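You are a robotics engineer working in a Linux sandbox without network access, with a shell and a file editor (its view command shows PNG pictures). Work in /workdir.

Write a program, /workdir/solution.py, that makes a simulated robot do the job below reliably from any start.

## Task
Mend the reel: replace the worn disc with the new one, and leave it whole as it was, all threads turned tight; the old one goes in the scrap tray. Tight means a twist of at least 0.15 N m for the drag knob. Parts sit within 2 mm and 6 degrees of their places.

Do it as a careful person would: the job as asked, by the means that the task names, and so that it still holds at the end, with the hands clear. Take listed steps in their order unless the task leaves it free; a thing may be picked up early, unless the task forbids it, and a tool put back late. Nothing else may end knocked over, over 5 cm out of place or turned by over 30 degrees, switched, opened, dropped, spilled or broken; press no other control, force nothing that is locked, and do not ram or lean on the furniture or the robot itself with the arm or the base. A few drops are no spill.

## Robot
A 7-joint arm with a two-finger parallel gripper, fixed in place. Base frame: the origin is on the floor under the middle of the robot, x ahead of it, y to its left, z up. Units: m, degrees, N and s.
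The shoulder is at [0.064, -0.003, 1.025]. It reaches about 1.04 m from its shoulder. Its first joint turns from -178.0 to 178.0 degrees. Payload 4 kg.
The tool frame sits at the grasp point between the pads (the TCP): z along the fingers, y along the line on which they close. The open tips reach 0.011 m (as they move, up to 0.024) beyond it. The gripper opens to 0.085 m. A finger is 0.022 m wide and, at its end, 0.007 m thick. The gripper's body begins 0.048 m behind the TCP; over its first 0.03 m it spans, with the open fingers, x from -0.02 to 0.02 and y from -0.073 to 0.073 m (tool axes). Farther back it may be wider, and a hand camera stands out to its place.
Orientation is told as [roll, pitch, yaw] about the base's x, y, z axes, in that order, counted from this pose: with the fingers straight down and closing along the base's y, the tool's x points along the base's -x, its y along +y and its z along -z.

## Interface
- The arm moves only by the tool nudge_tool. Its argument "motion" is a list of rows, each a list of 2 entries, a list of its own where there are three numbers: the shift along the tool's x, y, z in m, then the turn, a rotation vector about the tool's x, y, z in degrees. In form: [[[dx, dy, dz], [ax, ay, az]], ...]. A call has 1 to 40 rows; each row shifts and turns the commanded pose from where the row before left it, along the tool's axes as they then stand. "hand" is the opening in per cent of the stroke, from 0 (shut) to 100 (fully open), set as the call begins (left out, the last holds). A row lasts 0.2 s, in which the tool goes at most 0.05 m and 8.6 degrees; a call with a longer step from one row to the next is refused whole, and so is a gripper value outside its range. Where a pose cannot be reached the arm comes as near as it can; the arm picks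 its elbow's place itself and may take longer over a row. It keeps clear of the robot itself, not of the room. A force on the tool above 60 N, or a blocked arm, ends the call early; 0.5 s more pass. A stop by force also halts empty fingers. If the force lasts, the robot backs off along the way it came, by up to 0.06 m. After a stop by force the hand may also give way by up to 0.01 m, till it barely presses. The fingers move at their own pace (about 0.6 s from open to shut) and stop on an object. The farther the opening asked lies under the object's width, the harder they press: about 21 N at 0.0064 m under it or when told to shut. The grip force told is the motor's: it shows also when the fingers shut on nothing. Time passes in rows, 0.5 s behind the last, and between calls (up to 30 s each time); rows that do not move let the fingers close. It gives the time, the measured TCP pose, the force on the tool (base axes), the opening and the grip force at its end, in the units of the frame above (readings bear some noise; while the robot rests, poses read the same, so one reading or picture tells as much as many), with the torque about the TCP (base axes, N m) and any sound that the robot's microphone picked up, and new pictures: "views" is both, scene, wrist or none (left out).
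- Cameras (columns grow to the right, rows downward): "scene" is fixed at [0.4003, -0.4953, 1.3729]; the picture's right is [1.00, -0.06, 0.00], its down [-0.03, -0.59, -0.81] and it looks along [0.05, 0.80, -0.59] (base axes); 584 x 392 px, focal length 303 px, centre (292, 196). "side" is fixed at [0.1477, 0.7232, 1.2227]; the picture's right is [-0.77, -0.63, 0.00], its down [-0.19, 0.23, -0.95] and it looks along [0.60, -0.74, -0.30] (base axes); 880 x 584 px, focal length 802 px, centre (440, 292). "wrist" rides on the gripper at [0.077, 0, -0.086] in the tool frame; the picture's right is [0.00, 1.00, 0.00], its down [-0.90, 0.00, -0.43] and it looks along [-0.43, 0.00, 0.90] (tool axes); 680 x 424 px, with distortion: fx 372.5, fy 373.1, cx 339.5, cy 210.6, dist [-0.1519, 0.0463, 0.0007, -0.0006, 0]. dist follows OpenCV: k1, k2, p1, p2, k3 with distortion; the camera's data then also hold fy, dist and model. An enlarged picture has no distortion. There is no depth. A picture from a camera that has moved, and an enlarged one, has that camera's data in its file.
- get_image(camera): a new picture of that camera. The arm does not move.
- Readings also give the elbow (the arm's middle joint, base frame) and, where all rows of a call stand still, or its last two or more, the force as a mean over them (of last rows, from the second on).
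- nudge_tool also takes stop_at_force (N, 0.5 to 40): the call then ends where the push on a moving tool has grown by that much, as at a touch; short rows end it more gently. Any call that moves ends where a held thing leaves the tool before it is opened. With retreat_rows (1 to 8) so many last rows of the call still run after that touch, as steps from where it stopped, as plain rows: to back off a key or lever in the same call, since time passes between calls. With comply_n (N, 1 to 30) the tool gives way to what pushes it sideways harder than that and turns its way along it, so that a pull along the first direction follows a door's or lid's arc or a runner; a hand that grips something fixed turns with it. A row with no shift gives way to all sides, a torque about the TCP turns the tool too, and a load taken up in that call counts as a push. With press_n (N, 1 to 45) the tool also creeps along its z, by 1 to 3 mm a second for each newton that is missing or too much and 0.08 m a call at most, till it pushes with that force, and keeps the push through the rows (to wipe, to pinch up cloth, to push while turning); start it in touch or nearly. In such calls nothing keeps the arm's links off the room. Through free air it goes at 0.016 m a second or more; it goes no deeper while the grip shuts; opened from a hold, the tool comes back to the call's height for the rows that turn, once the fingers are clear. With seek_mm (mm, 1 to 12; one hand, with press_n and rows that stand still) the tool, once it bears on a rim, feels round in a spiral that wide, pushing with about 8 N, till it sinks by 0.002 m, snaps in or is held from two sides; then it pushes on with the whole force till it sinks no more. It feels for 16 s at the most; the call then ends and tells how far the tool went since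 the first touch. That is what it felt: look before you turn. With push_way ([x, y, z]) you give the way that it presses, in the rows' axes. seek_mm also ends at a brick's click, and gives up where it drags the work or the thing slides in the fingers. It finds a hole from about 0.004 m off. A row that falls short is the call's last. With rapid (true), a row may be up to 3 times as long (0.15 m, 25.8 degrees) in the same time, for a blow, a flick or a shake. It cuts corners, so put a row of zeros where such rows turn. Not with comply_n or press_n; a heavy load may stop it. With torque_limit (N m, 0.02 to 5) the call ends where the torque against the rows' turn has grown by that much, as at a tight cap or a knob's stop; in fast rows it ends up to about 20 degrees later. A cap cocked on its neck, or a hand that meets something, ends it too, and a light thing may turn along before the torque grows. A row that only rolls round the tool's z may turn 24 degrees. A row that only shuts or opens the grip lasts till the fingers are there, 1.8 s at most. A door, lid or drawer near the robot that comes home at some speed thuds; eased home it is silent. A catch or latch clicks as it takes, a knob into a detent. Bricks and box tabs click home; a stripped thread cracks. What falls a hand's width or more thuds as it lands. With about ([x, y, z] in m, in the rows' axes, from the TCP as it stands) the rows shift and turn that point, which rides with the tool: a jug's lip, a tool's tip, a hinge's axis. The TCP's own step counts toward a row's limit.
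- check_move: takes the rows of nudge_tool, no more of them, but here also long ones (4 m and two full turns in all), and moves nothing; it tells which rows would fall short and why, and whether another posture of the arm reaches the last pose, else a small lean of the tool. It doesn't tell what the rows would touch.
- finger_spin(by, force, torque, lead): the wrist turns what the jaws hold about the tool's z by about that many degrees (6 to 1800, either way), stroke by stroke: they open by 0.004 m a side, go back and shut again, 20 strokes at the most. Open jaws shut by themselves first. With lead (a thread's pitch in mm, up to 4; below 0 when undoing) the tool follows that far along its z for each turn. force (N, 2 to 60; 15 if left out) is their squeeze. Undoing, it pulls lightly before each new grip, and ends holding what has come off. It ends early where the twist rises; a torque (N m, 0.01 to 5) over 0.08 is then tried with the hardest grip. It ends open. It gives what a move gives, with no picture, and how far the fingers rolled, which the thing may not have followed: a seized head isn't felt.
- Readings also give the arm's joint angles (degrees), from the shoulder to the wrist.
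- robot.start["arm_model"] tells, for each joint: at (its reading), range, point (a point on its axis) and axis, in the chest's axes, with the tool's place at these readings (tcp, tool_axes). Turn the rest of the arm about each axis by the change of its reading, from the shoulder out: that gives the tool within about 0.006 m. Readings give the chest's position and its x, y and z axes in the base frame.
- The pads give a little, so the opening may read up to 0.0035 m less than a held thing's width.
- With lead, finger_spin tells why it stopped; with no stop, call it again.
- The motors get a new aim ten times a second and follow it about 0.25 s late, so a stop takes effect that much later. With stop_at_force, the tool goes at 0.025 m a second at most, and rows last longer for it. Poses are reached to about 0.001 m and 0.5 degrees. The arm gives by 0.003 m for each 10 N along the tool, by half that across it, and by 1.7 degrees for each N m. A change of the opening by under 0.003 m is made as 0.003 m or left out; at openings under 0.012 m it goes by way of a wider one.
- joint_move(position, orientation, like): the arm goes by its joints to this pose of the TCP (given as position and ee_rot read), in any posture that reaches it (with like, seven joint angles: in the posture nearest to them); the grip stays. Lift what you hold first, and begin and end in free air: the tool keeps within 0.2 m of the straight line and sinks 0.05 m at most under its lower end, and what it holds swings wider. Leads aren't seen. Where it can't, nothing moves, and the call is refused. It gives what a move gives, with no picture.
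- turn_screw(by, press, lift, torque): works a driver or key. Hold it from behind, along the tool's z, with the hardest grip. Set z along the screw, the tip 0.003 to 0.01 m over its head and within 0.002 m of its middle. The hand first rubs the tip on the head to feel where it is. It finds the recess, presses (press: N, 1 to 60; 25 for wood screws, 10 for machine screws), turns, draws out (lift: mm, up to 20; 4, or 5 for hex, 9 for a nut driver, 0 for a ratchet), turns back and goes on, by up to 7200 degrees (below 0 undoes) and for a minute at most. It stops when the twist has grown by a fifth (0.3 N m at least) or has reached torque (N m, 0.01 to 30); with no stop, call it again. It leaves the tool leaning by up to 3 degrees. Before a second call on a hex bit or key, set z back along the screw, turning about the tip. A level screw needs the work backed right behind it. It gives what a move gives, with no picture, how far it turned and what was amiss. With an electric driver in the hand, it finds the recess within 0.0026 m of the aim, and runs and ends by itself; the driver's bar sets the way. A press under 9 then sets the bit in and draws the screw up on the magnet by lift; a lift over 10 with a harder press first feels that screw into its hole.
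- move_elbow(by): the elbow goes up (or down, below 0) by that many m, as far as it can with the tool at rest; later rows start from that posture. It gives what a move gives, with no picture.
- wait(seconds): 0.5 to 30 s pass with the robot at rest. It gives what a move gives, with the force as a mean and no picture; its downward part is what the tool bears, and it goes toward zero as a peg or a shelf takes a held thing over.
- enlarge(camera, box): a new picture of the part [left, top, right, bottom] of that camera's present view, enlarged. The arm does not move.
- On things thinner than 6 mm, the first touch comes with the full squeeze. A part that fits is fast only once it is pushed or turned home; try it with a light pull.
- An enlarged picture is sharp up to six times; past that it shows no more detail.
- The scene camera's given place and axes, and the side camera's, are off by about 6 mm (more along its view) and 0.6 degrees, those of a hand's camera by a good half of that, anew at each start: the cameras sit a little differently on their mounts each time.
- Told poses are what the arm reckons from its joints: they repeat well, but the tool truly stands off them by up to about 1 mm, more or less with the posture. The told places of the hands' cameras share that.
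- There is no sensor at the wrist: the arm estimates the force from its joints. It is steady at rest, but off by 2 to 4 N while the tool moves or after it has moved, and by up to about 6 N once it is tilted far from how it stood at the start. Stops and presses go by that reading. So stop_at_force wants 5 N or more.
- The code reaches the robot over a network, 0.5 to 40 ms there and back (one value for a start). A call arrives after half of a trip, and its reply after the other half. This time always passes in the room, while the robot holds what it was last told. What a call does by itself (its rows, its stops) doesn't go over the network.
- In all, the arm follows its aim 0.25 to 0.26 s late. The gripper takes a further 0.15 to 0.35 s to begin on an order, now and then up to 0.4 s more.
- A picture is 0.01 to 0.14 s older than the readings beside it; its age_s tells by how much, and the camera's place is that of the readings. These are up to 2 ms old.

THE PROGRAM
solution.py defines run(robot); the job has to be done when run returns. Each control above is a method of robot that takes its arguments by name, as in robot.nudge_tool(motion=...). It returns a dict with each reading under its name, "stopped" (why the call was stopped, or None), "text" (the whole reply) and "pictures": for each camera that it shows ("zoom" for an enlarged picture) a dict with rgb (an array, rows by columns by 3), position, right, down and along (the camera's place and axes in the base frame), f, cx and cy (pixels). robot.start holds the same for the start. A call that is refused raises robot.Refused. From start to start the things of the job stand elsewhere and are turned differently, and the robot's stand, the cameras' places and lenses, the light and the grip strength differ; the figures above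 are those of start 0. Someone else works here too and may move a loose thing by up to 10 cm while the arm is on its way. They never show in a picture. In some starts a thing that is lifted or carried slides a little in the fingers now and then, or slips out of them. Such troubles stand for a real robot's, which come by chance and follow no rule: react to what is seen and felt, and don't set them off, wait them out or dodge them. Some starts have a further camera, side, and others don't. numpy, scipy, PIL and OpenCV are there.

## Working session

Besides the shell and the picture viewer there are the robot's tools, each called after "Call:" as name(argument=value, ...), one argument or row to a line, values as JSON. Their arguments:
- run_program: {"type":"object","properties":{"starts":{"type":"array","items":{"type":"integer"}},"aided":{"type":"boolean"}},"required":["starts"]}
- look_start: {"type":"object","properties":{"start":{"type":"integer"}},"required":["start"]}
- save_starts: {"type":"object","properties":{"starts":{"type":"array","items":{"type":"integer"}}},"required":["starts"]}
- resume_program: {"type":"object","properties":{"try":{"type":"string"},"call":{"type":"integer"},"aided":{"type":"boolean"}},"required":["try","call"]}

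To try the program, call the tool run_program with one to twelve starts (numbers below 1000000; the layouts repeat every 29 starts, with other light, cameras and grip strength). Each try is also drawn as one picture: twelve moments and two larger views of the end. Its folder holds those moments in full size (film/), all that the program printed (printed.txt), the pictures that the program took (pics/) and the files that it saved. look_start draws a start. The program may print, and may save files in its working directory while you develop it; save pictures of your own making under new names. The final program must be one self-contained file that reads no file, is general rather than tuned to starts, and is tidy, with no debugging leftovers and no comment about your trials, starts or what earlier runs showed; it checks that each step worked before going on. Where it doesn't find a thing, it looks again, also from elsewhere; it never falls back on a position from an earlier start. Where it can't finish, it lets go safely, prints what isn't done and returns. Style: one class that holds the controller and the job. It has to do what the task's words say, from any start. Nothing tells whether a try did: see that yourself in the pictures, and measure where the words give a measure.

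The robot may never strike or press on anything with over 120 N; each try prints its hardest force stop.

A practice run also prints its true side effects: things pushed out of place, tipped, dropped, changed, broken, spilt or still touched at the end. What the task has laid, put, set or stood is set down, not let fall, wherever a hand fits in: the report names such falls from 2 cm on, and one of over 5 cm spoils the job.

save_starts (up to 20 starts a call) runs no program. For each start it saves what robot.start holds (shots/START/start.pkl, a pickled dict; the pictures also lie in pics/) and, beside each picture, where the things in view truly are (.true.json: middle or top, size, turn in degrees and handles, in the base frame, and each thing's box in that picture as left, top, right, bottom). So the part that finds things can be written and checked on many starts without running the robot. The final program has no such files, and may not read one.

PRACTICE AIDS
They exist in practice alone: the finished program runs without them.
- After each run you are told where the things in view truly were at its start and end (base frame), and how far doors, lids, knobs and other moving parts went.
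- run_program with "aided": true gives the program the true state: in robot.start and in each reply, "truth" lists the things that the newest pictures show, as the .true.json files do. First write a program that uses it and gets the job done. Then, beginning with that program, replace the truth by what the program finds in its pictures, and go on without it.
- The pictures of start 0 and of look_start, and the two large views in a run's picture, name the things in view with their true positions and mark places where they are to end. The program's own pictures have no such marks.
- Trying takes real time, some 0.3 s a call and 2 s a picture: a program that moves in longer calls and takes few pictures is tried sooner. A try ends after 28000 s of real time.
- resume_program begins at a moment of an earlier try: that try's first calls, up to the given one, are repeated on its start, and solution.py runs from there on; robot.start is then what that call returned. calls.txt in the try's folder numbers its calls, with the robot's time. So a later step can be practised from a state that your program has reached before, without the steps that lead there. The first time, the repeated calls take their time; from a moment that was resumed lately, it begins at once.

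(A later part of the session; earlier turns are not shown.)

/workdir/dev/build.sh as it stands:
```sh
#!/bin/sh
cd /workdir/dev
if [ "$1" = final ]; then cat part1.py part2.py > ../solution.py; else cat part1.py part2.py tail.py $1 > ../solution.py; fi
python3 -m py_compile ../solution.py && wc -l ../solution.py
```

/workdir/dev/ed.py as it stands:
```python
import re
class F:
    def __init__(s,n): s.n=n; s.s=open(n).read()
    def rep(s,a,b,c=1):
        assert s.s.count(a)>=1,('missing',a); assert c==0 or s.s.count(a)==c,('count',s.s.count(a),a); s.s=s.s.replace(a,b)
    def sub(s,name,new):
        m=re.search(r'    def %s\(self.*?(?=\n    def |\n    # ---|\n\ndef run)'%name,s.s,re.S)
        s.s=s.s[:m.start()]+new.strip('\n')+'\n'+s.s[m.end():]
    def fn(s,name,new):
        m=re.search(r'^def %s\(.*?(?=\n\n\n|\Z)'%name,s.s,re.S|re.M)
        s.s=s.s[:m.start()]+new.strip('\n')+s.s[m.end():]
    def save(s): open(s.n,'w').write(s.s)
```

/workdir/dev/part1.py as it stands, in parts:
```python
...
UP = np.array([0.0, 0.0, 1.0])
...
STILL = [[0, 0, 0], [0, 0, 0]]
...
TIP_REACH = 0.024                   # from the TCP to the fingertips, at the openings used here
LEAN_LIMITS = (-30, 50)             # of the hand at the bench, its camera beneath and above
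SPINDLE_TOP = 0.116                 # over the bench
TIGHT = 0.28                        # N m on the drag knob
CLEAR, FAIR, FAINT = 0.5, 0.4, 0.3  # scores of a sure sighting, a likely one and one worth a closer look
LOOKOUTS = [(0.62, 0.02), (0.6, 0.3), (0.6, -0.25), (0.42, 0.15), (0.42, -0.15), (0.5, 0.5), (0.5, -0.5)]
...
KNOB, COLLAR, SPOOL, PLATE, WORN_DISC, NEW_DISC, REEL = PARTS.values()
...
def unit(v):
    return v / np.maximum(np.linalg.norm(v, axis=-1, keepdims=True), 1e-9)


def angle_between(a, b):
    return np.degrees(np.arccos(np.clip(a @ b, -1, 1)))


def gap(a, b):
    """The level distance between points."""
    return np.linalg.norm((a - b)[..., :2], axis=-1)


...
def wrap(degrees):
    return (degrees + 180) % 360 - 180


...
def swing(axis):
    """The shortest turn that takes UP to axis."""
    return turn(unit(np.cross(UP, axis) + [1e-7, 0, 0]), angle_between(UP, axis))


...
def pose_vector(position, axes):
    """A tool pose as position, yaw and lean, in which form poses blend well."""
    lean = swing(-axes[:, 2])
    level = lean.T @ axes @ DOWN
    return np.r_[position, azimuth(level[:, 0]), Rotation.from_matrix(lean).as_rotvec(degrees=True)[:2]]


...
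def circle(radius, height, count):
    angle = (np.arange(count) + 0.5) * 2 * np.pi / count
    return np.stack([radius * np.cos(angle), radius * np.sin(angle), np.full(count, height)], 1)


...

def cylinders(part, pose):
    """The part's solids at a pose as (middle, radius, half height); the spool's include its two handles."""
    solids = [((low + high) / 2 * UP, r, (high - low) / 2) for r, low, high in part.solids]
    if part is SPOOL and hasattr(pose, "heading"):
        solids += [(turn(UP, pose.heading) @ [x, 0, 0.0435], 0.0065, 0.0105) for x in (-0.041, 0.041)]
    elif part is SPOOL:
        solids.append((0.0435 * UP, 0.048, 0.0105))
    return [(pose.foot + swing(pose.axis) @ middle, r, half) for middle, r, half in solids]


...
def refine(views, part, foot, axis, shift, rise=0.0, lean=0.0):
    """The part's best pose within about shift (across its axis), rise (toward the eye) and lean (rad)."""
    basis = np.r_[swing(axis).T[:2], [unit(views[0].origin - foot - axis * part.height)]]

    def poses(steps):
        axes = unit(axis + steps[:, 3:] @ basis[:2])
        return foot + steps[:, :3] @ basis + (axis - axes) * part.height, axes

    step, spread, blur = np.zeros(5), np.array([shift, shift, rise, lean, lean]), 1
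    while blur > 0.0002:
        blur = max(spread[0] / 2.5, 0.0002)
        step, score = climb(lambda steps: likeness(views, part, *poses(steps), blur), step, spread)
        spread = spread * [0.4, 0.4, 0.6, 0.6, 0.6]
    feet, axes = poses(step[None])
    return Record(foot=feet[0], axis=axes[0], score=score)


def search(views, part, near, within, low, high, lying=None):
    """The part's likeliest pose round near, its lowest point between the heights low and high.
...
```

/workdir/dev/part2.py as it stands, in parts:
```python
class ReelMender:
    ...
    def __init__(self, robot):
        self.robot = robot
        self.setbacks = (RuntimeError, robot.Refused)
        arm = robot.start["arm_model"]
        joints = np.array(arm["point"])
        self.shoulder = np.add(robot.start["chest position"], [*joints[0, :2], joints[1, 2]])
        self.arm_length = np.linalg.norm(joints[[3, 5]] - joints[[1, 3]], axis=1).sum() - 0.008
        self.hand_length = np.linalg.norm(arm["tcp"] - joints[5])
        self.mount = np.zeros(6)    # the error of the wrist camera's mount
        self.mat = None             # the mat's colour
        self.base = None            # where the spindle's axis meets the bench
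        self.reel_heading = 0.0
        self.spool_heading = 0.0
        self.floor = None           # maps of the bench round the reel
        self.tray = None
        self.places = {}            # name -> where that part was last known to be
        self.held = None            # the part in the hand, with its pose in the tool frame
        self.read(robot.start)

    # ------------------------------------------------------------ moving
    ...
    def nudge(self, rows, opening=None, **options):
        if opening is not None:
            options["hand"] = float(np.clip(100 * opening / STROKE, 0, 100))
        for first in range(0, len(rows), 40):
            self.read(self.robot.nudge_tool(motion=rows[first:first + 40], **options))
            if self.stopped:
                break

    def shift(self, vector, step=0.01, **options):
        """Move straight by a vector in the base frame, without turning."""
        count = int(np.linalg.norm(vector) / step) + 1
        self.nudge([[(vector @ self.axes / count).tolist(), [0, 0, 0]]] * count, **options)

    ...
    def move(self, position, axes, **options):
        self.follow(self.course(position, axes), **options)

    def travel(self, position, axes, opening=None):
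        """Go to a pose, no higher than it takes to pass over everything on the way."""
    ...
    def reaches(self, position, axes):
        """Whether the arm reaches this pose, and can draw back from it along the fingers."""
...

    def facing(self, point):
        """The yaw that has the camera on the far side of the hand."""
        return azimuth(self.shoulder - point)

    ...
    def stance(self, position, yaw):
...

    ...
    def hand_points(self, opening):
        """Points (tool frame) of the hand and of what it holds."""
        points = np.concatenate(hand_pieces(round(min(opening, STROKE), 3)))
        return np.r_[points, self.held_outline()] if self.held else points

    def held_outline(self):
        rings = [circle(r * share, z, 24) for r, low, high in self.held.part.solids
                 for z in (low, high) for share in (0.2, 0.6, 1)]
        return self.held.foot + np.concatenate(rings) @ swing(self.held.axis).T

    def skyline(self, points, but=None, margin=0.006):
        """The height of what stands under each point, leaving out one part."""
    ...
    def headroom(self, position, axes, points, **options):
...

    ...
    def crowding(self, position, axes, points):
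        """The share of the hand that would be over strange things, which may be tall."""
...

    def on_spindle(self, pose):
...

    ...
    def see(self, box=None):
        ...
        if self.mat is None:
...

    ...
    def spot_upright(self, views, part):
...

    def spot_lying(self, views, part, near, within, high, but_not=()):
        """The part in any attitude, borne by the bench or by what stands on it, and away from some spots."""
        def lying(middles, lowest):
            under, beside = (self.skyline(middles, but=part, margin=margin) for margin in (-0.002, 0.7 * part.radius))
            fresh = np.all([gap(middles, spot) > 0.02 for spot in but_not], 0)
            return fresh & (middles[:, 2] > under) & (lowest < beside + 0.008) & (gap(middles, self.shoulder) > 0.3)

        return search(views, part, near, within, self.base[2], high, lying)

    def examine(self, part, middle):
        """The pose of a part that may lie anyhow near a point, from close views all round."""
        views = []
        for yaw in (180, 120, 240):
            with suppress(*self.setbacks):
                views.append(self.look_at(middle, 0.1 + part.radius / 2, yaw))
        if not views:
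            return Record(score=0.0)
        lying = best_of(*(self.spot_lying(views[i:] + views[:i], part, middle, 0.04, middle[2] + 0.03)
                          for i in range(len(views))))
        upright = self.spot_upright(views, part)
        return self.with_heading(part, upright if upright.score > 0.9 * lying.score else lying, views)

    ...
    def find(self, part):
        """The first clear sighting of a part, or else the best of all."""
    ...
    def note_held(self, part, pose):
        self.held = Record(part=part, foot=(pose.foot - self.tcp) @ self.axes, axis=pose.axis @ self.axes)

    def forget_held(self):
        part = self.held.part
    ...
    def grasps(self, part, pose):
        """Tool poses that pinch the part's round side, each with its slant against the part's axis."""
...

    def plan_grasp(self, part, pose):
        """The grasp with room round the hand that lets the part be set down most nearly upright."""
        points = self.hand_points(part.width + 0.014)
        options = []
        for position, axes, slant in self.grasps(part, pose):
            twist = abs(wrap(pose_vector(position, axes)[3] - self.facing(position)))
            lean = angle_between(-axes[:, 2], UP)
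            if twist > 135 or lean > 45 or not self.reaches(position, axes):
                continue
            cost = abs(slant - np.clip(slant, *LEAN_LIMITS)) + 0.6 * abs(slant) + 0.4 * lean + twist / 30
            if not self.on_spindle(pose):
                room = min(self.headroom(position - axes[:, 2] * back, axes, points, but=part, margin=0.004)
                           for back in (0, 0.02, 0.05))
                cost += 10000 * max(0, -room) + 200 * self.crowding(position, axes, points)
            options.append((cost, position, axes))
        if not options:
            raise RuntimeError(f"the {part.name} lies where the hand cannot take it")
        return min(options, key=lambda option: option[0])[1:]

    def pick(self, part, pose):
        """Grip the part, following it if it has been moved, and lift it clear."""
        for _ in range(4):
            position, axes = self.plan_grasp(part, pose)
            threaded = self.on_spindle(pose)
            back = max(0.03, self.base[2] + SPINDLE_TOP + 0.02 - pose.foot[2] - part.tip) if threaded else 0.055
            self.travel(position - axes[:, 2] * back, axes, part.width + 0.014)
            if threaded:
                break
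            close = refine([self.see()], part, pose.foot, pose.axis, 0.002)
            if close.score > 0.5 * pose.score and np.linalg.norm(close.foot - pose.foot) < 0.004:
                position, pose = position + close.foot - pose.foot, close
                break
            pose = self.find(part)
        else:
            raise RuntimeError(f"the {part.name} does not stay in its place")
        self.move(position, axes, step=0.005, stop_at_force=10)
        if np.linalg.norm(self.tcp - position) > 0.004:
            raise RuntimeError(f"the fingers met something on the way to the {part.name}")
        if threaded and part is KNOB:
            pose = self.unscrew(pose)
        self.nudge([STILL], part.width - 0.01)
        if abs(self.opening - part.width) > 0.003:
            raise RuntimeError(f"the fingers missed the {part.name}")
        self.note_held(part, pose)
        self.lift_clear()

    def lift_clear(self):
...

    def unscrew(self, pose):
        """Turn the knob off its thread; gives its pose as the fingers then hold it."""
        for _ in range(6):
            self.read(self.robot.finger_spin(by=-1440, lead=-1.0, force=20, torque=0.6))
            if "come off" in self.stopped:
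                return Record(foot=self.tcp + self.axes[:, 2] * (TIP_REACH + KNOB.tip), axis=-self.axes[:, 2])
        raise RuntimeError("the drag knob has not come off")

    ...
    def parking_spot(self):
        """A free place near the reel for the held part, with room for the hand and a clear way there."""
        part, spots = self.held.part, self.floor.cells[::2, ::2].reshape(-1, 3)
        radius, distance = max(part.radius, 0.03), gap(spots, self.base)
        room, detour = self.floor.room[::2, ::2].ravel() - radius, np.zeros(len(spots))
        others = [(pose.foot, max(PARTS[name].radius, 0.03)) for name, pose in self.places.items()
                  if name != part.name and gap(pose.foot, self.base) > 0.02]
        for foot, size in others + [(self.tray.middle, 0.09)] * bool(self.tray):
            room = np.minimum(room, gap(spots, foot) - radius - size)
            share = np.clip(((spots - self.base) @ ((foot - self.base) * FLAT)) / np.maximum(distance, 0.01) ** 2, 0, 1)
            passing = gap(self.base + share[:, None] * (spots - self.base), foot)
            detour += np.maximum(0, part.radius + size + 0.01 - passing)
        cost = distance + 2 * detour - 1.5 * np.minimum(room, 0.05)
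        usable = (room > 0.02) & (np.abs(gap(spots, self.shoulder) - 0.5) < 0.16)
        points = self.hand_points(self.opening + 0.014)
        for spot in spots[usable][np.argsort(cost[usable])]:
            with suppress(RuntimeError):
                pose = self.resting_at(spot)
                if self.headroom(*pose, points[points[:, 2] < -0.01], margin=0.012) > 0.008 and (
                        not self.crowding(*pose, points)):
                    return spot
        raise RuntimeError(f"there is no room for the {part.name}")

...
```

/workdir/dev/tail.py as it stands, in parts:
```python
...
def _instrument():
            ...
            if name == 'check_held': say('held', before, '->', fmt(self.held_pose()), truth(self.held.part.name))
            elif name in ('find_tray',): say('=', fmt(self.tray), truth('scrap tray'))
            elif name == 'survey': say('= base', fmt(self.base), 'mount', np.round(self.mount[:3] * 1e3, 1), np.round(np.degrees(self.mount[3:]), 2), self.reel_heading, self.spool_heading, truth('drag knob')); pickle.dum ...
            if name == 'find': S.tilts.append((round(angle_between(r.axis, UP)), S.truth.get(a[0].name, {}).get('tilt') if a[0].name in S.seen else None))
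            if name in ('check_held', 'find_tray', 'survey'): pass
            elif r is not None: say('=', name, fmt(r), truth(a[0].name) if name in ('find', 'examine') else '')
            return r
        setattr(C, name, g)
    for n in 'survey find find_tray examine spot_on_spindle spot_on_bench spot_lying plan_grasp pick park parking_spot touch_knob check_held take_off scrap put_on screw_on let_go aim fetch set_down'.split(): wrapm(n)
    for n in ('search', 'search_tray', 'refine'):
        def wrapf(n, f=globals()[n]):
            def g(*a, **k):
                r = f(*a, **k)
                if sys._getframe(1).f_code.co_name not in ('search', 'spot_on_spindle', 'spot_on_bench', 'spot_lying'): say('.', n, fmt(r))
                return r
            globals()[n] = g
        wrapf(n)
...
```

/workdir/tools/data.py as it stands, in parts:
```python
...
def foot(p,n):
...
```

```bash
cd /workdir; for s in 3 4; do grep -E "= examine|= find|!! pick" runs/013_start$s/log.txt | cut -c1-90 | head -28; done; echo; grep -hE "= examine" runs/013_start[0125678]/log.txt | cut -c1-160
```

```text
  42.7   = find foot[560.2, 149.7, 833.9] tilt0.0 s0.88 TRUE [0.56, 0.15, 0.843] z[0.834, 
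 262.3   = find foot[410.6, 190.4, 729.7] tilt0.0 s0.91 TRUE [0.411, 0.191, 0.739] z[0.73,
 263.5 = find foot[410.6, 190.3, 729.7] tilt0.0 s0.92 TRUE [0.411, 0.191, 0.739] z[0.73, 0
 286.6     = examine foot[561.5, 227.8, 766.8] tilt84.6 s0.41 TRUE [0.178, 0.347, 0.009] z
 306.6     = examine foot[562.4, 89.7, 767.9] tilt93.0 s0.41 TRUE [0.178, 0.347, 0.009] z[
 330.8     = examine foot[861.9, 251.8, 742.2] tilt85.0 s0.18 TRUE [0.178, 0.347, 0.009] z
 353.1     = examine foot[487.8, -39.7, 729.5] tilt15.6 s0.34 TRUE [0.178, 0.347, 0.009] z
 377.6     = examine foot[922.3, 100.7, 764.8] tilt151.8 s0.12 TRUE [0.178, 0.347, 0.009] 
 386.3     = examine view TRUE [0.178, 0.347, 0.009] z[0.0, 0.018] tilt180 yaw-159.0
 407.7     = examine foot[560.0, 86.9, 763.0] tilt86.1 s0.41 TRUE [0.178, 0.347, 0.009] z[
 431.2     = examine foot[563.1, 227.0, 779.7] tilt104.8 s0.46 TRUE [0.178, 0.347, 0.009] 
 456.7     = examine foot[190.4, -626.0, 751.3] tilt53.7 s0.11 TRUE [0.178, 0.347, 0.009] 
 475.1     = examine view TRUE [0.178, 0.347, 0.009] z[0.0, 0.018] tilt180 yaw-159.0
 501.5     = examine foot[656.3, -497.3, 754.9] tilt89.1 s0.27 TRUE [0.178, 0.347, 0.009] 
 501.5   = find foot[563.1, 227.0, 779.7] tilt104.8 s0.46 TRUE [0.178, 0.347, 0.009] z[0.0
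 524.0       = examine foot[562.7, 227.8, 770.4] tilt101.5 s0.38 TRUE [0.178, 0.347, 0.009
 547.9       = examine foot[592.5, -136.1, 750.7] tilt63.5 s0.21 TRUE [0.178, 0.347, 0.009
 573.9       = examine foot[608.3, 122.7, 759.5] tilt36.0 s0.25 TRUE [0.178, 0.347, 0.009]
 594.8       = examine foot[625.1, 140.3, 793.1] tilt63.9 s0.22 TRUE [0.178, 0.347, 0.009]
 618.8       = examine foot[581.1, 82.0, 775.4] tilt84.7 s0.27 TRUE [0.178, 0.347, 0.009] 
 629.8       = examine view TRUE [0.178, 0.347, 0.009] z[0.0, 0.018] tilt180 yaw-159.0
 651.1       = examine foot[561.2, 86.7, 765.9] tilt86.5 s0.40 TRUE [0.178, 0.347, 0.009] 
 663.1       = examine view TRUE [0.178, 0.347, 0.009] z[0.0, 0.018] tilt180 yaw-159.0
 684.7       = examine foot[207.8, -637.2, 755.0] tilt110.9 s0.11 TRUE [0.178, 0.347, 0.00
 724.2       = examine foot[652.5, -489.4, 758.2] tilt61.7 s0.31 TRUE [0.178, 0.347, 0.009
 724.2     = find foot[561.2, 86.7, 765.9] tilt86.5 s0.40 TRUE [0.178, 0.347, 0.009] z[0.0
 748.5       = examine foot[593.3, -135.7, 748.9] tilt58.2 s0.19 TRUE [0.178, 0.347, 0.009
 771.0       = examine foot[561.8, 70.2, 766.6] tilt98.6 s0.46 TRUE [0.178, 0.347, 0.009] 
  41.9   = find foot[709.6, 99.3, 833.9] tilt0.0 s0.90 TRUE [0.71, 0.1, 0.843] z[0.834, 0.
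 274.4   = find foot[548.3, 149.4, 729.7] tilt0.0 s0.94 TRUE [0.549, 0.15, 0.739] z[0.73, 
 275.5 = find foot[548.2, 149.5, 729.7] tilt0.0 s0.94 TRUE [0.549, 0.15, 0.739] z[0.73, 0.
 297.9     = examine foot[713.5, 180.6, 772.5] tilt105.1 s0.36 TRUE [0.259, 0.107, 0.009] 
 318.3     = examine foot[711.9, 18.5, 770.4] tilt104.9 s0.44 TRUE [0.259, 0.107, 0.009] z
 341.4     = examine foot[353.3, 34.8, 741.5] tilt99.0 s0.24 TRUE [0.259, 0.107, 0.009] z[
 360.9     = examine foot[353.2, 57.4, 746.2] tilt87.6 s0.17 TRUE [0.259, 0.107, 0.009] z[
 380.5     = examine foot[354.0, -77.1, 752.1] tilt99.4 s0.18 TRUE [0.259, 0.107, 0.009] z
 390.5     = examine view TRUE [0.259, 0.107, 0.009] z[0.0, 0.018] tilt180 yaw66.0
 411.3     = examine foot[712.0, 37.9, 773.1] tilt104.9 s0.37 TRUE [0.259, 0.107, 0.009] z
 434.6     = examine foot[374.4, 382.4, 743.9] tilt111.2 s0.14 TRUE [0.259, 0.107, 0.009] 
 460.7     = examine foot[351.6, -630.0, 743.4] tilt87.1 s0.20 TRUE [0.259, 0.107, 0.009] 
 504.1     = examine foot[337.5, -205.3, 765.2] tilt152.8 s0.17 TRUE [0.259, 0.107, 0.009]
 504.1   = find foot[711.9, 18.5, 770.4] tilt104.9 s0.44 TRUE [0.259, 0.107, 0.009] z[0.0,
 530.9       = examine foot[711.3, 22.1, 768.6] tilt99.4 s0.40 TRUE [0.259, 0.107, 0.009] 
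 553.3       = examine foot[742.5, -186.1, 749.0] tilt57.8 s0.19 TRUE [0.259, 0.107, 0.009
 578.3       = examine foot[355.1, -10.1, 746.2] tilt100.5 s0.26 TRUE [0.259, 0.107, 0.009
 599.5       = examine foot[738.7, -279.5, 734.2] tilt53.0 s0.18 TRUE [0.259, 0.107, 0.009
 622.0       = examine foot[712.3, 179.1, 771.4] tilt110.8 s0.40 TRUE [0.259, 0.107, 0.009
 632.7       = examine view TRUE [0.259, 0.107, 0.009] z[0.0, 0.018] tilt180 yaw66.0
 658.1       = examine foot[352.5, 124.5, 739.9] tilt94.7 s0.15 TRUE [0.259, 0.107, 0.009]
 677.6       = examine foot[351.9, -133.7, 740.6] tilt90.9 s0.21 TRUE [0.259, 0.107, 0.009
 689.5       = examine view TRUE [0.259, 0.107, 0.009] z[0.0, 0.018] tilt180 yaw66.0
 713.6       = examine foot[280.5, -211.9, 763.1] tilt135.4 s0.18 TRUE [0.259, 0.107, 0.00
 713.6     = find foot[712.3, 179.1, 771.4] tilt110.8 s0.40 TRUE [0.259, 0.107, 0.009] z[0
 741.1       = examine foot[712.2, 179.9, 770.0] tilt93.2 s0.41 TRUE [0.259, 0.107, 0.009]
 753.0       = examine view TRUE [0.259, 0.107, 0.009] z[0.0, 0.018] tilt180 yaw66.0
 769.9       = examine foot[711.6, 18.3, 770.3] tilt104.6 s0.43 TRUE [0.259, 0.107, 0.009]

 303.5     = examine foot[487.3, 97.0, 745.3] tilt85.3 s0.61 TRUE [0.495, 0.095, 0.747] z[0.722, 0.771] tilt87 yaw-108.0
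 358.7     = examine foot[524.4, 215.8, 745.5] tilt177.2 s0.77 TRUE [0.524, 0.217, 0.739] z[0.73, 0.748] tilt180 yaw-118.0
 393.5     = examine foot[524.0, 218.1, 745.3] tilt176.5 s0.78 TRUE [0.523, 0.219, 0.739] z[0.73, 0.748] tilt180 yaw-128.0
 420.1       = examine foot[482.5, 247.3, 745.1] tilt176.0 s0.78 TRUE [0.482, 0.248, 0.739] z[0.73, 0.748] tilt180 yaw-129.0
 466.9     = examine foot[563.4, 195.5, 745.5] tilt87.2 s0.60 TRUE [0.57, 0.2, 0.747] z[0.722, 0.771] tilt87 yaw-73.0
 286.3     = examine foot[513.3, 219.0, 745.0] tilt174.1 s0.70 TRUE [0.514, 0.219, 0.739] z[0.73, 0.748] tilt180 yaw-15.0
 326.1     = examine foot[476.1, 267.7, 745.2] tilt88.9 s0.55 TRUE [0.469, 0.263, 0.747] z[0.724, 0.77] tilt90 yaw-57.0
 376.4     = examine foot[611.1, 139.9, 765.0] tilt84.4 s0.42 TRUE [0.327, 0.415, 0.747] z[0.722, 0.771] tilt87 yaw85.0
 395.8     = examine foot[614.7, 277.2, 777.4] tilt104.3 s0.44 TRUE [0.327, 0.415, 0.747] z[0.722, 0.771] tilt87 yaw85.0
 418.0     = examine foot[611.0, 120.3, 765.0] tilt101.0 s0.42 TRUE [0.327, 0.415, 0.747] z[0.722, 0.771] tilt87 yaw85.0
 440.4     = examine foot[704.0, 143.5, 756.4] tilt55.0 s0.15 TRUE [0.327, 0.415, 0.747] z[0.722, 0.771] tilt87 yaw85.0
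 463.9     = examine foot[318.6, 416.2, 744.8] tilt86.6 s0.61 TRUE [0.327, 0.415, 0.747] z[0.722, 0.771] tilt87 yaw85.0
 300.7     = examine foot[561.7, 226.0, 743.6] tilt84.5 s0.50 TRUE [0.556, 0.224, 0.747] z[0.722, 0.771] tilt87 yaw118.0
 321.6     = examine foot[661.2, 225.8, 767.9] tilt100.9 s0.39 TRUE [0.556, 0.224, 0.747] z[0.722, 0.771] tilt87 yaw118.0
 345.8     = examine foot[1012.7, 257.5, 728.0] tilt0.0 s0.14 TRUE [0.556, 0.224, 0.747] z[0.722, 0.771] tilt87 yaw118.0
 369.5     = examine foot[562.4, 227.3, 744.5] tilt90.9 s0.49 TRUE [0.556, 0.224, 0.747] z[0.722, 0.771] tilt87 yaw118.0
 391.9     = examine foot[660.1, 67.1, 768.4] tilt94.7 s0.41 TRUE [0.556, 0.224, 0.747] z[0.722, 0.771] tilt87 yaw118.0
 402.4     = examine view TRUE [0.556, 0.224, 0.747] z[0.722, 0.771] tilt87 yaw118.0
 423.9     = examine foot[659.5, 69.8, 764.1] tilt92.3 s0.48 TRUE [0.556, 0.224, 0.747] z[0.722, 0.771] tilt87 yaw118.0
 446.8     = examine foot[662.7, 225.9, 777.3] tilt100.9 s0.35 TRUE [0.556, 0.224, 0.747] z[0.722, 0.771] tilt87 yaw118.0
 472.0     = examine foot[659.6, 88.2, 765.4] tilt82.0 s0.44 TRUE [0.556, 0.224, 0.747] z[0.722, 0.771] tilt87 yaw118.0
 499.4     = examine foot[661.8, 228.7, 769.5] tilt94.2 s0.38 TRUE [0.556, 0.224, 0.747] z[0.722, 0.771] tilt87 yaw118.0
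 526.3     = examine foot[655.4, -372.6, 756.8] tilt74.7 s0.22 TRUE [0.556, 0.224, 0.747] z[0.722, 0.771] tilt87 yaw118.0
 580.3     = examine foot[537.0, 197.0, 744.9] tilt175.0 s0.74 TRUE [0.538, 0.198, 0.739] z[0.73, 0.748] tilt180 yaw105.0
 622.6     = examine foot[564.5, 299.1, 745.1] tilt86.8 s0.66 TRUE [0.573, 0.305, 0.747] z[0.725, 0.769] tilt87 yaw-53.0
 663.6     = examine foot[609.3, -6.0, 728.0] tilt0.0 s0.91 TRUE [0.612, -0.004, 0.739] z[0.73, 0.748] tilt0 yaw-18.0
 728.0     = examine foot[407.6, 211.0, 741.4] tilt89.8 s0.60 TRUE [0.407, 0.207, 0.743] z[0.724, 0.762] tilt90 yaw162.0
 750.0       = examine foot[407.7, 210.7, 742.0] tilt89.8 s0.61 TRUE [0.407, 0.207, 0.743] z[0.724, 0.762] tilt90 yaw162.0
 771.6       = examine foot[407.7, 211.0, 742.0] tilt90.2 s0.61 TRUE [0.407, 0.207, 0.743] z[0.724, 0.762] tilt90 yaw162.0
 300.9     = examine foot[505.4, 205.2, 745.8] tilt177.0 s0.72 TRUE [0.505, 0.206, 0.739] z[0.73, 0.748] tilt180 yaw-40.0
 352.4     = examine foot[695.9, 34.2, 745.9] tilt86.4 s0.63 TRUE [0.705, 0.035, 0.747] z[0.725, 0.769] tilt87 yaw82.0
 466.5     = examine foot[573.4, 246.9, 743.0] tilt89.7 s0.55 TRUE [0.57, 0.243, 0.743] z[0.726, 0.761] tilt90 yaw146.0
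 505.6     = examine foot[572.7, 247.5, 742.0] tilt90.0 s0.56 TRUE [0.57, 0.243, 0.743] z[0.726, 0.761] tilt90 yaw146.0
 537.8       = examine foot[573.2, 247.3, 742.6] tilt89.6 s0.56 TRUE [0.57, 0.243, 0.743] z[0.726, 0.761] tilt90 yaw146.0
 577.2     = examine foot[573.2, 247.2, 742.6] tilt89.6 s0.55 TRUE [0.57, 0.243, 0.743] z[0.726, 0.761] tilt90 yaw146.0
 610.2       = examine foot[573.9, 247.6, 743.6] tilt92.2 s0.52 TRUE [0.57, 0.243, 0.743] z[0.726, 0.761] tilt90 yaw146.0
 649.0     = examine foot[573.2, 247.4, 742.7] tilt90.0 s0.56 TRUE [0.57, 0.243, 0.743] z[0.726, 0.761] tilt90 yaw146.0
 687.6     = examine foot[573.4, 247.2, 742.4] tilt89.6 s0.55 TRUE [0.57, 0.243, 0.743] z[0.726, 0.761] tilt90 yaw146.0
 720.8       = examine foot[573.0, 247.3, 742.3] tilt89.9 s0.55 TRUE [0.57, 0.243, 0.743] z[0.726, 0.761] tilt90 yaw146.0
 754.9       = examine foot[573.2, 247.5, 742.6] tilt89.9 s0.55 TRUE [0.57, 0.243, 0.743] z[0.726, 0.761] tilt90 yaw146.0
 794.0     = examine foot[573.3, 247.3, 743.2] tilt89.9 s0.56 TRUE [0.57, 0.243, 0.743] z[0.726, 0.761] tilt90 yaw146.0
 304.8     = examine foot[713.1, 178.1, 770.8] tilt103.2 s0.40 TRUE [0.384, 0.002, 0.747] z[0.729, 0.764] tilt87 yaw45.0
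 325.5     = examine foot[711.3, 39.0, 764.7] tilt78.3 s0.42 TRUE [0.384, 0.002, 0.747] z[0.729, 0.764] tilt87 yaw45.0
 348.8     = examine foot[378.4, 8.7, 745.0] tilt86.7 s0.54 TRUE [0.384, 0.002, 0.747] z[0.729, 0.764] tilt87 yaw45.0
 405.7     = examine foot[703.3, -97.2, 747.7] tilt168.2 s0.68 TRUE [0.704, -0.097, 0.741] z[0.729, 0.754] tilt170 yaw-179.0
 443.9     = examine foot[642.5, 260.7, 745.8] tilt86.7 s0.65 TRUE [0.65, 0.264, 0.747] z[0.722, 0.771] tilt87 yaw113.0
 529.9     = examine foot[638.2, 118.3, 758.8] tilt0.9 s0.77 TRUE [0.638, 0.118, 0.766] z[0.76, 0.772] tilt0 yaw-112.0
 303.5     = examine foot[598.0, 123.3, 746.1] tilt174.2 s0.69 TRUE [0.598, 0.124, 0.739] z[0.73, 0.748] tilt180 yaw167.0
 343.0     = examine foot[646.6, 257.2, 746.3] tilt87.7 s0.61 TRUE [0.654, 0.262, 0.747] z[0.725, 0.769] tilt87 yaw125.0
```

```bash
cd /workdir; awk '/TOSSED drag collar/{n++} n==2' runs/013_start2/log.txt | grep -E "refine|= find|plan_grasp|pick" | cut -c1-150; echo; grep -hE -B3 "\. refine" runs/013_start*/log.txt | grep -E "pick drag|refine" | grep -v "tilt0.0" | cut -c1-100 | head -50
```

```text
 728.0   = find foot[407.6, 211.0, 741.4] tilt89.8 s0.60 TRUE [0.407, 0.207, 0.743] z[0.724, 0.762] tilt90 yaw162.0
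 728.0   pick drag collar foot[407.6, 211.0, 741.4] tilt89.8 s0.60
 728.0     = plan_grasp ([401.6, 192.8, 757.2],yl[-108.0, 38.0, -12.0]) 
 737.5     . refine foot[406.8, 211.2, 746.7] tilt89.8 s0.63
 750.0     = find foot[407.7, 210.7, 742.0] tilt89.8 s0.61 TRUE [0.407, 0.207, 0.743] z[0.724, 0.762] tilt90 yaw162.0
 750.0     = plan_grasp ([401.7, 192.6, 757.8],yl[-108.0, 38.0, -12.0]) 
 759.0     . refine foot[406.6, 211.1, 746.1] tilt89.8 s0.64
 771.6     = find foot[407.7, 211.0, 742.0] tilt90.2 s0.61 TRUE [0.407, 0.207, 0.743] z[0.724, 0.762] tilt90 yaw162.0
 771.6     = plan_grasp ([401.7, 192.7, 757.6],yl[-108.0, 38.0, -12.0]) 
 780.7     . refine foot[407.0, 211.2, 743.2] tilt90.2 s0.65
 796.6   = find foot[602.2, 308.8, 728.0] tilt0.0 s0.94 TRUE [0.604, 0.311, 0.736] z[0.73, 0.742] tilt180 yaw83.0

 315.6     . refine foot[487.3, 96.9, 744.9] tilt85.3 s0.91
 372.5     . refine foot[524.5, 213.0, 745.6] tilt177.2 s0.55
 407.0     . refine foot[537.2, 209.9, 746.2] tilt176.5 s0.00
 434.6     . refine foot[481.4, 249.5, 745.0] tilt176.0 s0.63
 484.7     . refine foot[563.2, 196.1, 745.8] tilt87.2 s0.90
 298.4     . refine foot[513.9, 219.2, 745.1] tilt174.1 s0.77
 335.8     . refine foot[476.5, 267.2, 747.8] tilt88.9 s0.50
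 474.6     . refine foot[318.5, 416.2, 745.6] tilt86.6 s0.92
 539.0     . refine foot[561.4, 226.9, 745.9] tilt84.5 s0.64
 593.4     . refine foot[536.5, 199.7, 744.8] tilt175.0 s0.57
 633.4     . refine foot[564.6, 299.0, 744.5] tilt86.8 s0.89
 737.5     . refine foot[406.8, 211.2, 746.7] tilt89.8 s0.63
 759.0     . refine foot[406.6, 211.1, 746.1] tilt89.8 s0.64
 780.7     . refine foot[407.0, 211.2, 743.2] tilt90.2 s0.65
 510.9     . refine foot[561.6, 230.2, 767.7] tilt104.8 s0.22
 731.7     . refine foot[560.5, 87.0, 769.5] tilt86.5 s0.11
 804.5     . refine foot[561.8, 72.3, 762.4] tilt88.7 s0.41
1027.2     . refine foot[562.0, 71.1, 771.0] tilt85.1 s0.21
1097.6     . refine foot[561.9, 71.1, 768.1] tilt94.2 s0.57
1582.1     . refine foot[560.7, 71.7, 762.9] tilt89.8 s0.38
1828.3     . refine foot[561.8, 70.2, 772.2] tilt85.4 s0.22
2184.0     . refine foot[563.2, 71.1, 771.7] tilt101.2 s0.39
 517.5     . refine foot[711.0, 17.0, 765.1] tilt104.9 s0.25
 728.1     . refine foot[711.1, 184.2, 758.4] tilt110.8 s0.53
 884.1     . refine foot[710.9, 16.3, 762.7] tilt104.6 s0.25
1028.6     . refine foot[711.3, 20.2, 771.4] tilt94.3 s0.25
1468.5     . refine foot[710.8, 19.0, 767.6] tilt83.5 s0.25
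1689.9     . refine foot[710.5, 37.9, 770.8] tilt91.5 s0.11
1902.5     . refine foot[710.1, 36.6, 770.3] tilt87.2 s0.11
2331.0     . refine foot[710.9, 21.7, 766.5] tilt90.0 s0.47
2567.3     . refine foot[711.1, 21.2, 768.6] tilt91.3 s0.48
2836.5     . refine foot[710.0, 19.1, 759.8] tilt98.4 s0.17
3068.9     . refine foot[710.0, 19.0, 759.9] tilt97.9 s0.18
3318.2     . refine foot[710.4, 38.3, 770.6] tilt90.5 s0.12
3541.2     . refine foot[712.0, 21.6, 760.3] tilt90.0 s0.39
3962.9     . refine foot[711.4, 20.5, 772.3] tilt97.6 s0.17
4174.7     . refine foot[711.3, 21.4, 767.4] tilt88.8 s0.50
 313.1     . refine foot[504.7, 206.6, 745.8] tilt177.0 s0.62
 362.2     . refine foot[696.0, 34.5, 745.3] tilt86.4 s0.83
 477.1     . refine foot[573.9, 246.5, 741.6] tilt89.7 s0.58
 515.5     . refine foot[568.4, 250.5, 750.6] tilt90.0 s0.51
 548.9     . refine foot[572.6, 247.7, 745.0] tilt89.6 s0.57
 587.6     . refine foot[566.0, 252.3, 755.4] tilt89.6 s0.52
 620.5     . refine foot[573.3, 248.0, 743.9] tilt92.2 s0.51
 658.9     . refine foot[572.1, 248.1, 745.4] tilt90.0 s0.51
 697.9     . refine foot[568.4, 250.8, 751.1] tilt89.6 s0.52
 731.8     . refine foot[572.0, 248.0, 746.5] tilt89.9 s0.54
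 764.8     . refine foot[572.6, 247.9, 745.6] tilt89.9 s0.56
 804.8     . refine foot[572.6, 247.7, 744.4] tilt89.9 s0.54
 360.3     . refine foot[378.1, 8.4, 745.5] tilt86.7 s0.90
```

```bash
cd /workdir/dev; python3 - <<'E'
from ed import F
f=F('part1.py')
f.rep("CLEAR, FAIR, FAINT = 0.5, 0.4, 0.3 ","CLEAR, FAIR, FAINT = 0.5, 0.42, 0.3")
f.rep('''def cylinders(part, pose):''','''def outline(part, pose):
    """Points on the ends of the part's solids."""
    rings = [circle(r * share, z, 24) for r, *ends in part.solids for z in ends for share in (0.2, 0.6, 1)]
    return pose.foot + np.concatenate(rings) @ swing(pose.axis).T


def cylinders(part, pose):''')
f.rep('''    """The part's best pose within about shift (across its axis), rise (toward the eye) and lean (rad)."""
    basis = np.r_[swing(axis).T[:2], [unit(views[0].origin - foot - axis * part.height)]]
''','''    """The part's best pose within about shift (level), rise (toward the eye) and lean (rad)."""
    basis = np.r_[np.eye(3)[:2], [unit(views[0].origin - foot - axis * part.height)]]
''')
f.rep("axes = unit(axis + steps[:, 3:] @ basis[:2])","axes = unit(axis + steps[:, 3:] @ swing(axis).T[:2])")
f.save()
f=F('part2.py')
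f.rep('''    def held_outline(self):
        rings = [circle(r * share, z, 24) for r, low, high in self.held.part.solids
                 for z in (low, high) for share in (0.2, 0.6, 1)]
        return self.held.foot + np.concatenate(rings) @ swing(self.held.axis).T

''','')
f.rep("self.held_outline()","self.held.points",0)
f.rep('''            outline = self.held.points @ axes.T
            position = spot - [*outline.mean(0)[:2], outline[:, 2].min()]''','''            points = self.held.points @ axes.T
            position = spot - [*points.mean(0)[:2], points[:, 2].min()]''')
f.rep('''axis=pose.axis @ self.axes)
''','''axis=pose.axis @ self.axes)
        self.held.points = outline(part, self.held)
''')
f.rep('''        self.held = None            # the part in the hand, with its pose in the tool frame
''','''        self.held = None            # the part in the hand, with its pose in the tool frame
        self.blocked = []           # tool poses that the fingers could not get to
''')
f.rep("for margin in (-0.002, 0.7 * part.radius))","for margin in (0.003, 0.7 * part.radius))")
f.rep('''        return search(views, part, near, within, self.base[2], high, lying)
''','''        return search(views, part, near, within, self.base[2], high, lying)

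    def sunken(self, part, pose):
        """Whether the part would be inside something else at that pose."""
        points = outline(part, pose)
        return (self.skyline(points, but=part, margin=-0.004) - points[:, 2]).max() > 0.008
''')
f.rep('''        upright = self.spot_upright(views, part)
        return self.with''','''        lying.score *= not self.sunken(part, lying)
        upright = self.spot_upright(views, part)
        return self.with''')
f.sub('plan_grasp','''
    def plan_grasp(self, part, pose):
        """The grasp with room round the hand that lets the part be set down most nearly upright, if any."""
        points = self.hand_points(part.width + 0.014)
        options = []
        for position, axes, slant in self.grasps(part, pose):
            twist = abs(wrap(pose_vector(position, axes)[3] - self.facing(position)))
            lean = angle_between(-axes[:, 2], UP)
            if twist > 135 or lean > 45 or not self.reaches(position, axes):
                continue
            cost = abs(slant - np.clip(slant, *LEAN_LIMITS)) + 0.6 * abs(slant) + 0.4 * lean + twist / 30
            if not self.on_spindle(pose):
                room = min(self.headroom(position - axes[:, 2] * back, axes, points, but=part, margin=0.004)
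                           for back in (0, 0.02, 0.05))
                if room < -0.004 or any(gap(position, old) < 0.015 and abs(axes[:, 1] @ old_axes[:, 1]) > 0.9
                                        for old, old_axes in self.blocked):
                    continue
                cost += 10000 * max(0, -room) + 200 * self.crowding(position, axes, points)
            options.append((cost, position, axes))
        return min(options, key=lambda option: option[0])[1:] if options else None

    def draw_out(self, part, pose):
        """Draw a part that the fingers cannot get round into the open, with their tips on its top."""
        points = outline(part, pose)
        way = min(circle(0.03, 0, 16), key=lambda way: self.skyline(
            np.r_[points + way / 2, points + 1.5 * way], but=part, margin=0.01).mean())
        top = points[points[:, 2] > points[:, 2].max() - 0.002].mean(0) + way / 8 + UP * (TIP_REACH + 0.01)
        self.travel(top, self.stance(top, self.facing(top)), 0)
        self.shift(-0.016 * UP, 0.002, stop_at_force=5)
        self.shift(way, 0.003, stop_at_force=12)
        self.shift(0.04 * UP)

    def poise(self, part, pose):
        """Bring the open hand before the part, following it if it has been moved; gives its pose and the grasp."""
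        for _ in range(5):
            grasp = self.plan_grasp(part, pose)
            if grasp is None:
                self.draw_out(part, pose)
            elif self.on_spindle(pose):
                rise = max(0.03, self.base[2] + SPINDLE_TOP + 0.02 - pose.foot[2] - part.tip)
                self.travel(grasp[0] + rise * UP, grasp[1], part.width + 0.014)
                return pose, *grasp
            else:
                self.travel(grasp[0] - 0.055 * grasp[1][:, 2], grasp[1], part.width + 0.014)
                close = refine([self.see()], part, pose.foot, pose.axis, 0.002)
                if close.score > 0.5 * pose.score and gap(close.foot, pose.foot) < 0.004:
                    return close, grasp[0] + close.foot - pose.foot, grasp[1]
            pose = self.find(part)
        raise RuntimeError(f"the hand cannot get at the {part.name}")
''')
f.sub('pick','''
    def pick(self, part, pose):
        """Grip the part and lift it clear."""
        pose, position, axes = self.poise(part, pose)
        self.move(position, axes, step=0.005, stop_at_force=10)
        if np.linalg.norm(self.tcp - position) > 0.004:
            self.blocked.append((position, axes))
            raise RuntimeError(f"the fingers met something on the way to the {part.name}")
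        if part is KNOB and self.on_spindle(pose):
            pose = self.unscrew()
        self.nudge([STILL], part.width - 0.01)
        if abs(self.opening - part.width) > 0.003:
            raise RuntimeError(f"the fingers missed the {part.name}")
        self.note_held(part, pose)
        self.lift_clear()
''')
f.rep("def unscrew(self, pose):","def unscrew(self):")
f.save()
f=F('tail.py')
f.rep("let_go aim fetch","let_go draw_out aim fetch")
f.save()
E
grep -n "FAINT" part2.py part1.py; ./build.sh
```

```text
part2.py:268:            if rough.score > FAINT:
part2.py:389:        if pose.score < FAINT:
part2.py:566:            if self.tray.score < FAINT:
part1.py:22:CLEAR, FAIR, FAINT = 0.5, 0.42, 0.3 # scores of a sure sighting, a likely one and one worth a closer look
1215 ../solution.py
```

```bash
cd /workdir/dev; python3 - <<'E'
from ed import F
f=F('part2.py')
f.rep("            if self.tray.score < FAINT:","            if self.tray.score < FAIR:")
f.rep('''        cost = distance + 2 * detour - 1.5 * np.minimum(room, 0.05)
        usable = (room > 0.02) & (np.abs(gap(spots, self.shoulder) - 0.5) < 0.16)
''','''        reach = gap(spots, self.shoulder)
        cost = distance + 2 * detour - 1.5 * np.minimum(room, 0.05) - 0.6 * np.minimum(reach, 0.5)
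        usable = (room > 0.02) & (reach > 0.34) & (reach < 0.66)
''')
f.rep('''"""A free place near the reel for the held part, with room for the hand and a clear way there."""''','''"""A free place for the held part: near the reel, back from the bench's edge, with a clear way there."""''')
f.save()
E
./build.sh
```

```text
1216 ../solution.py
```

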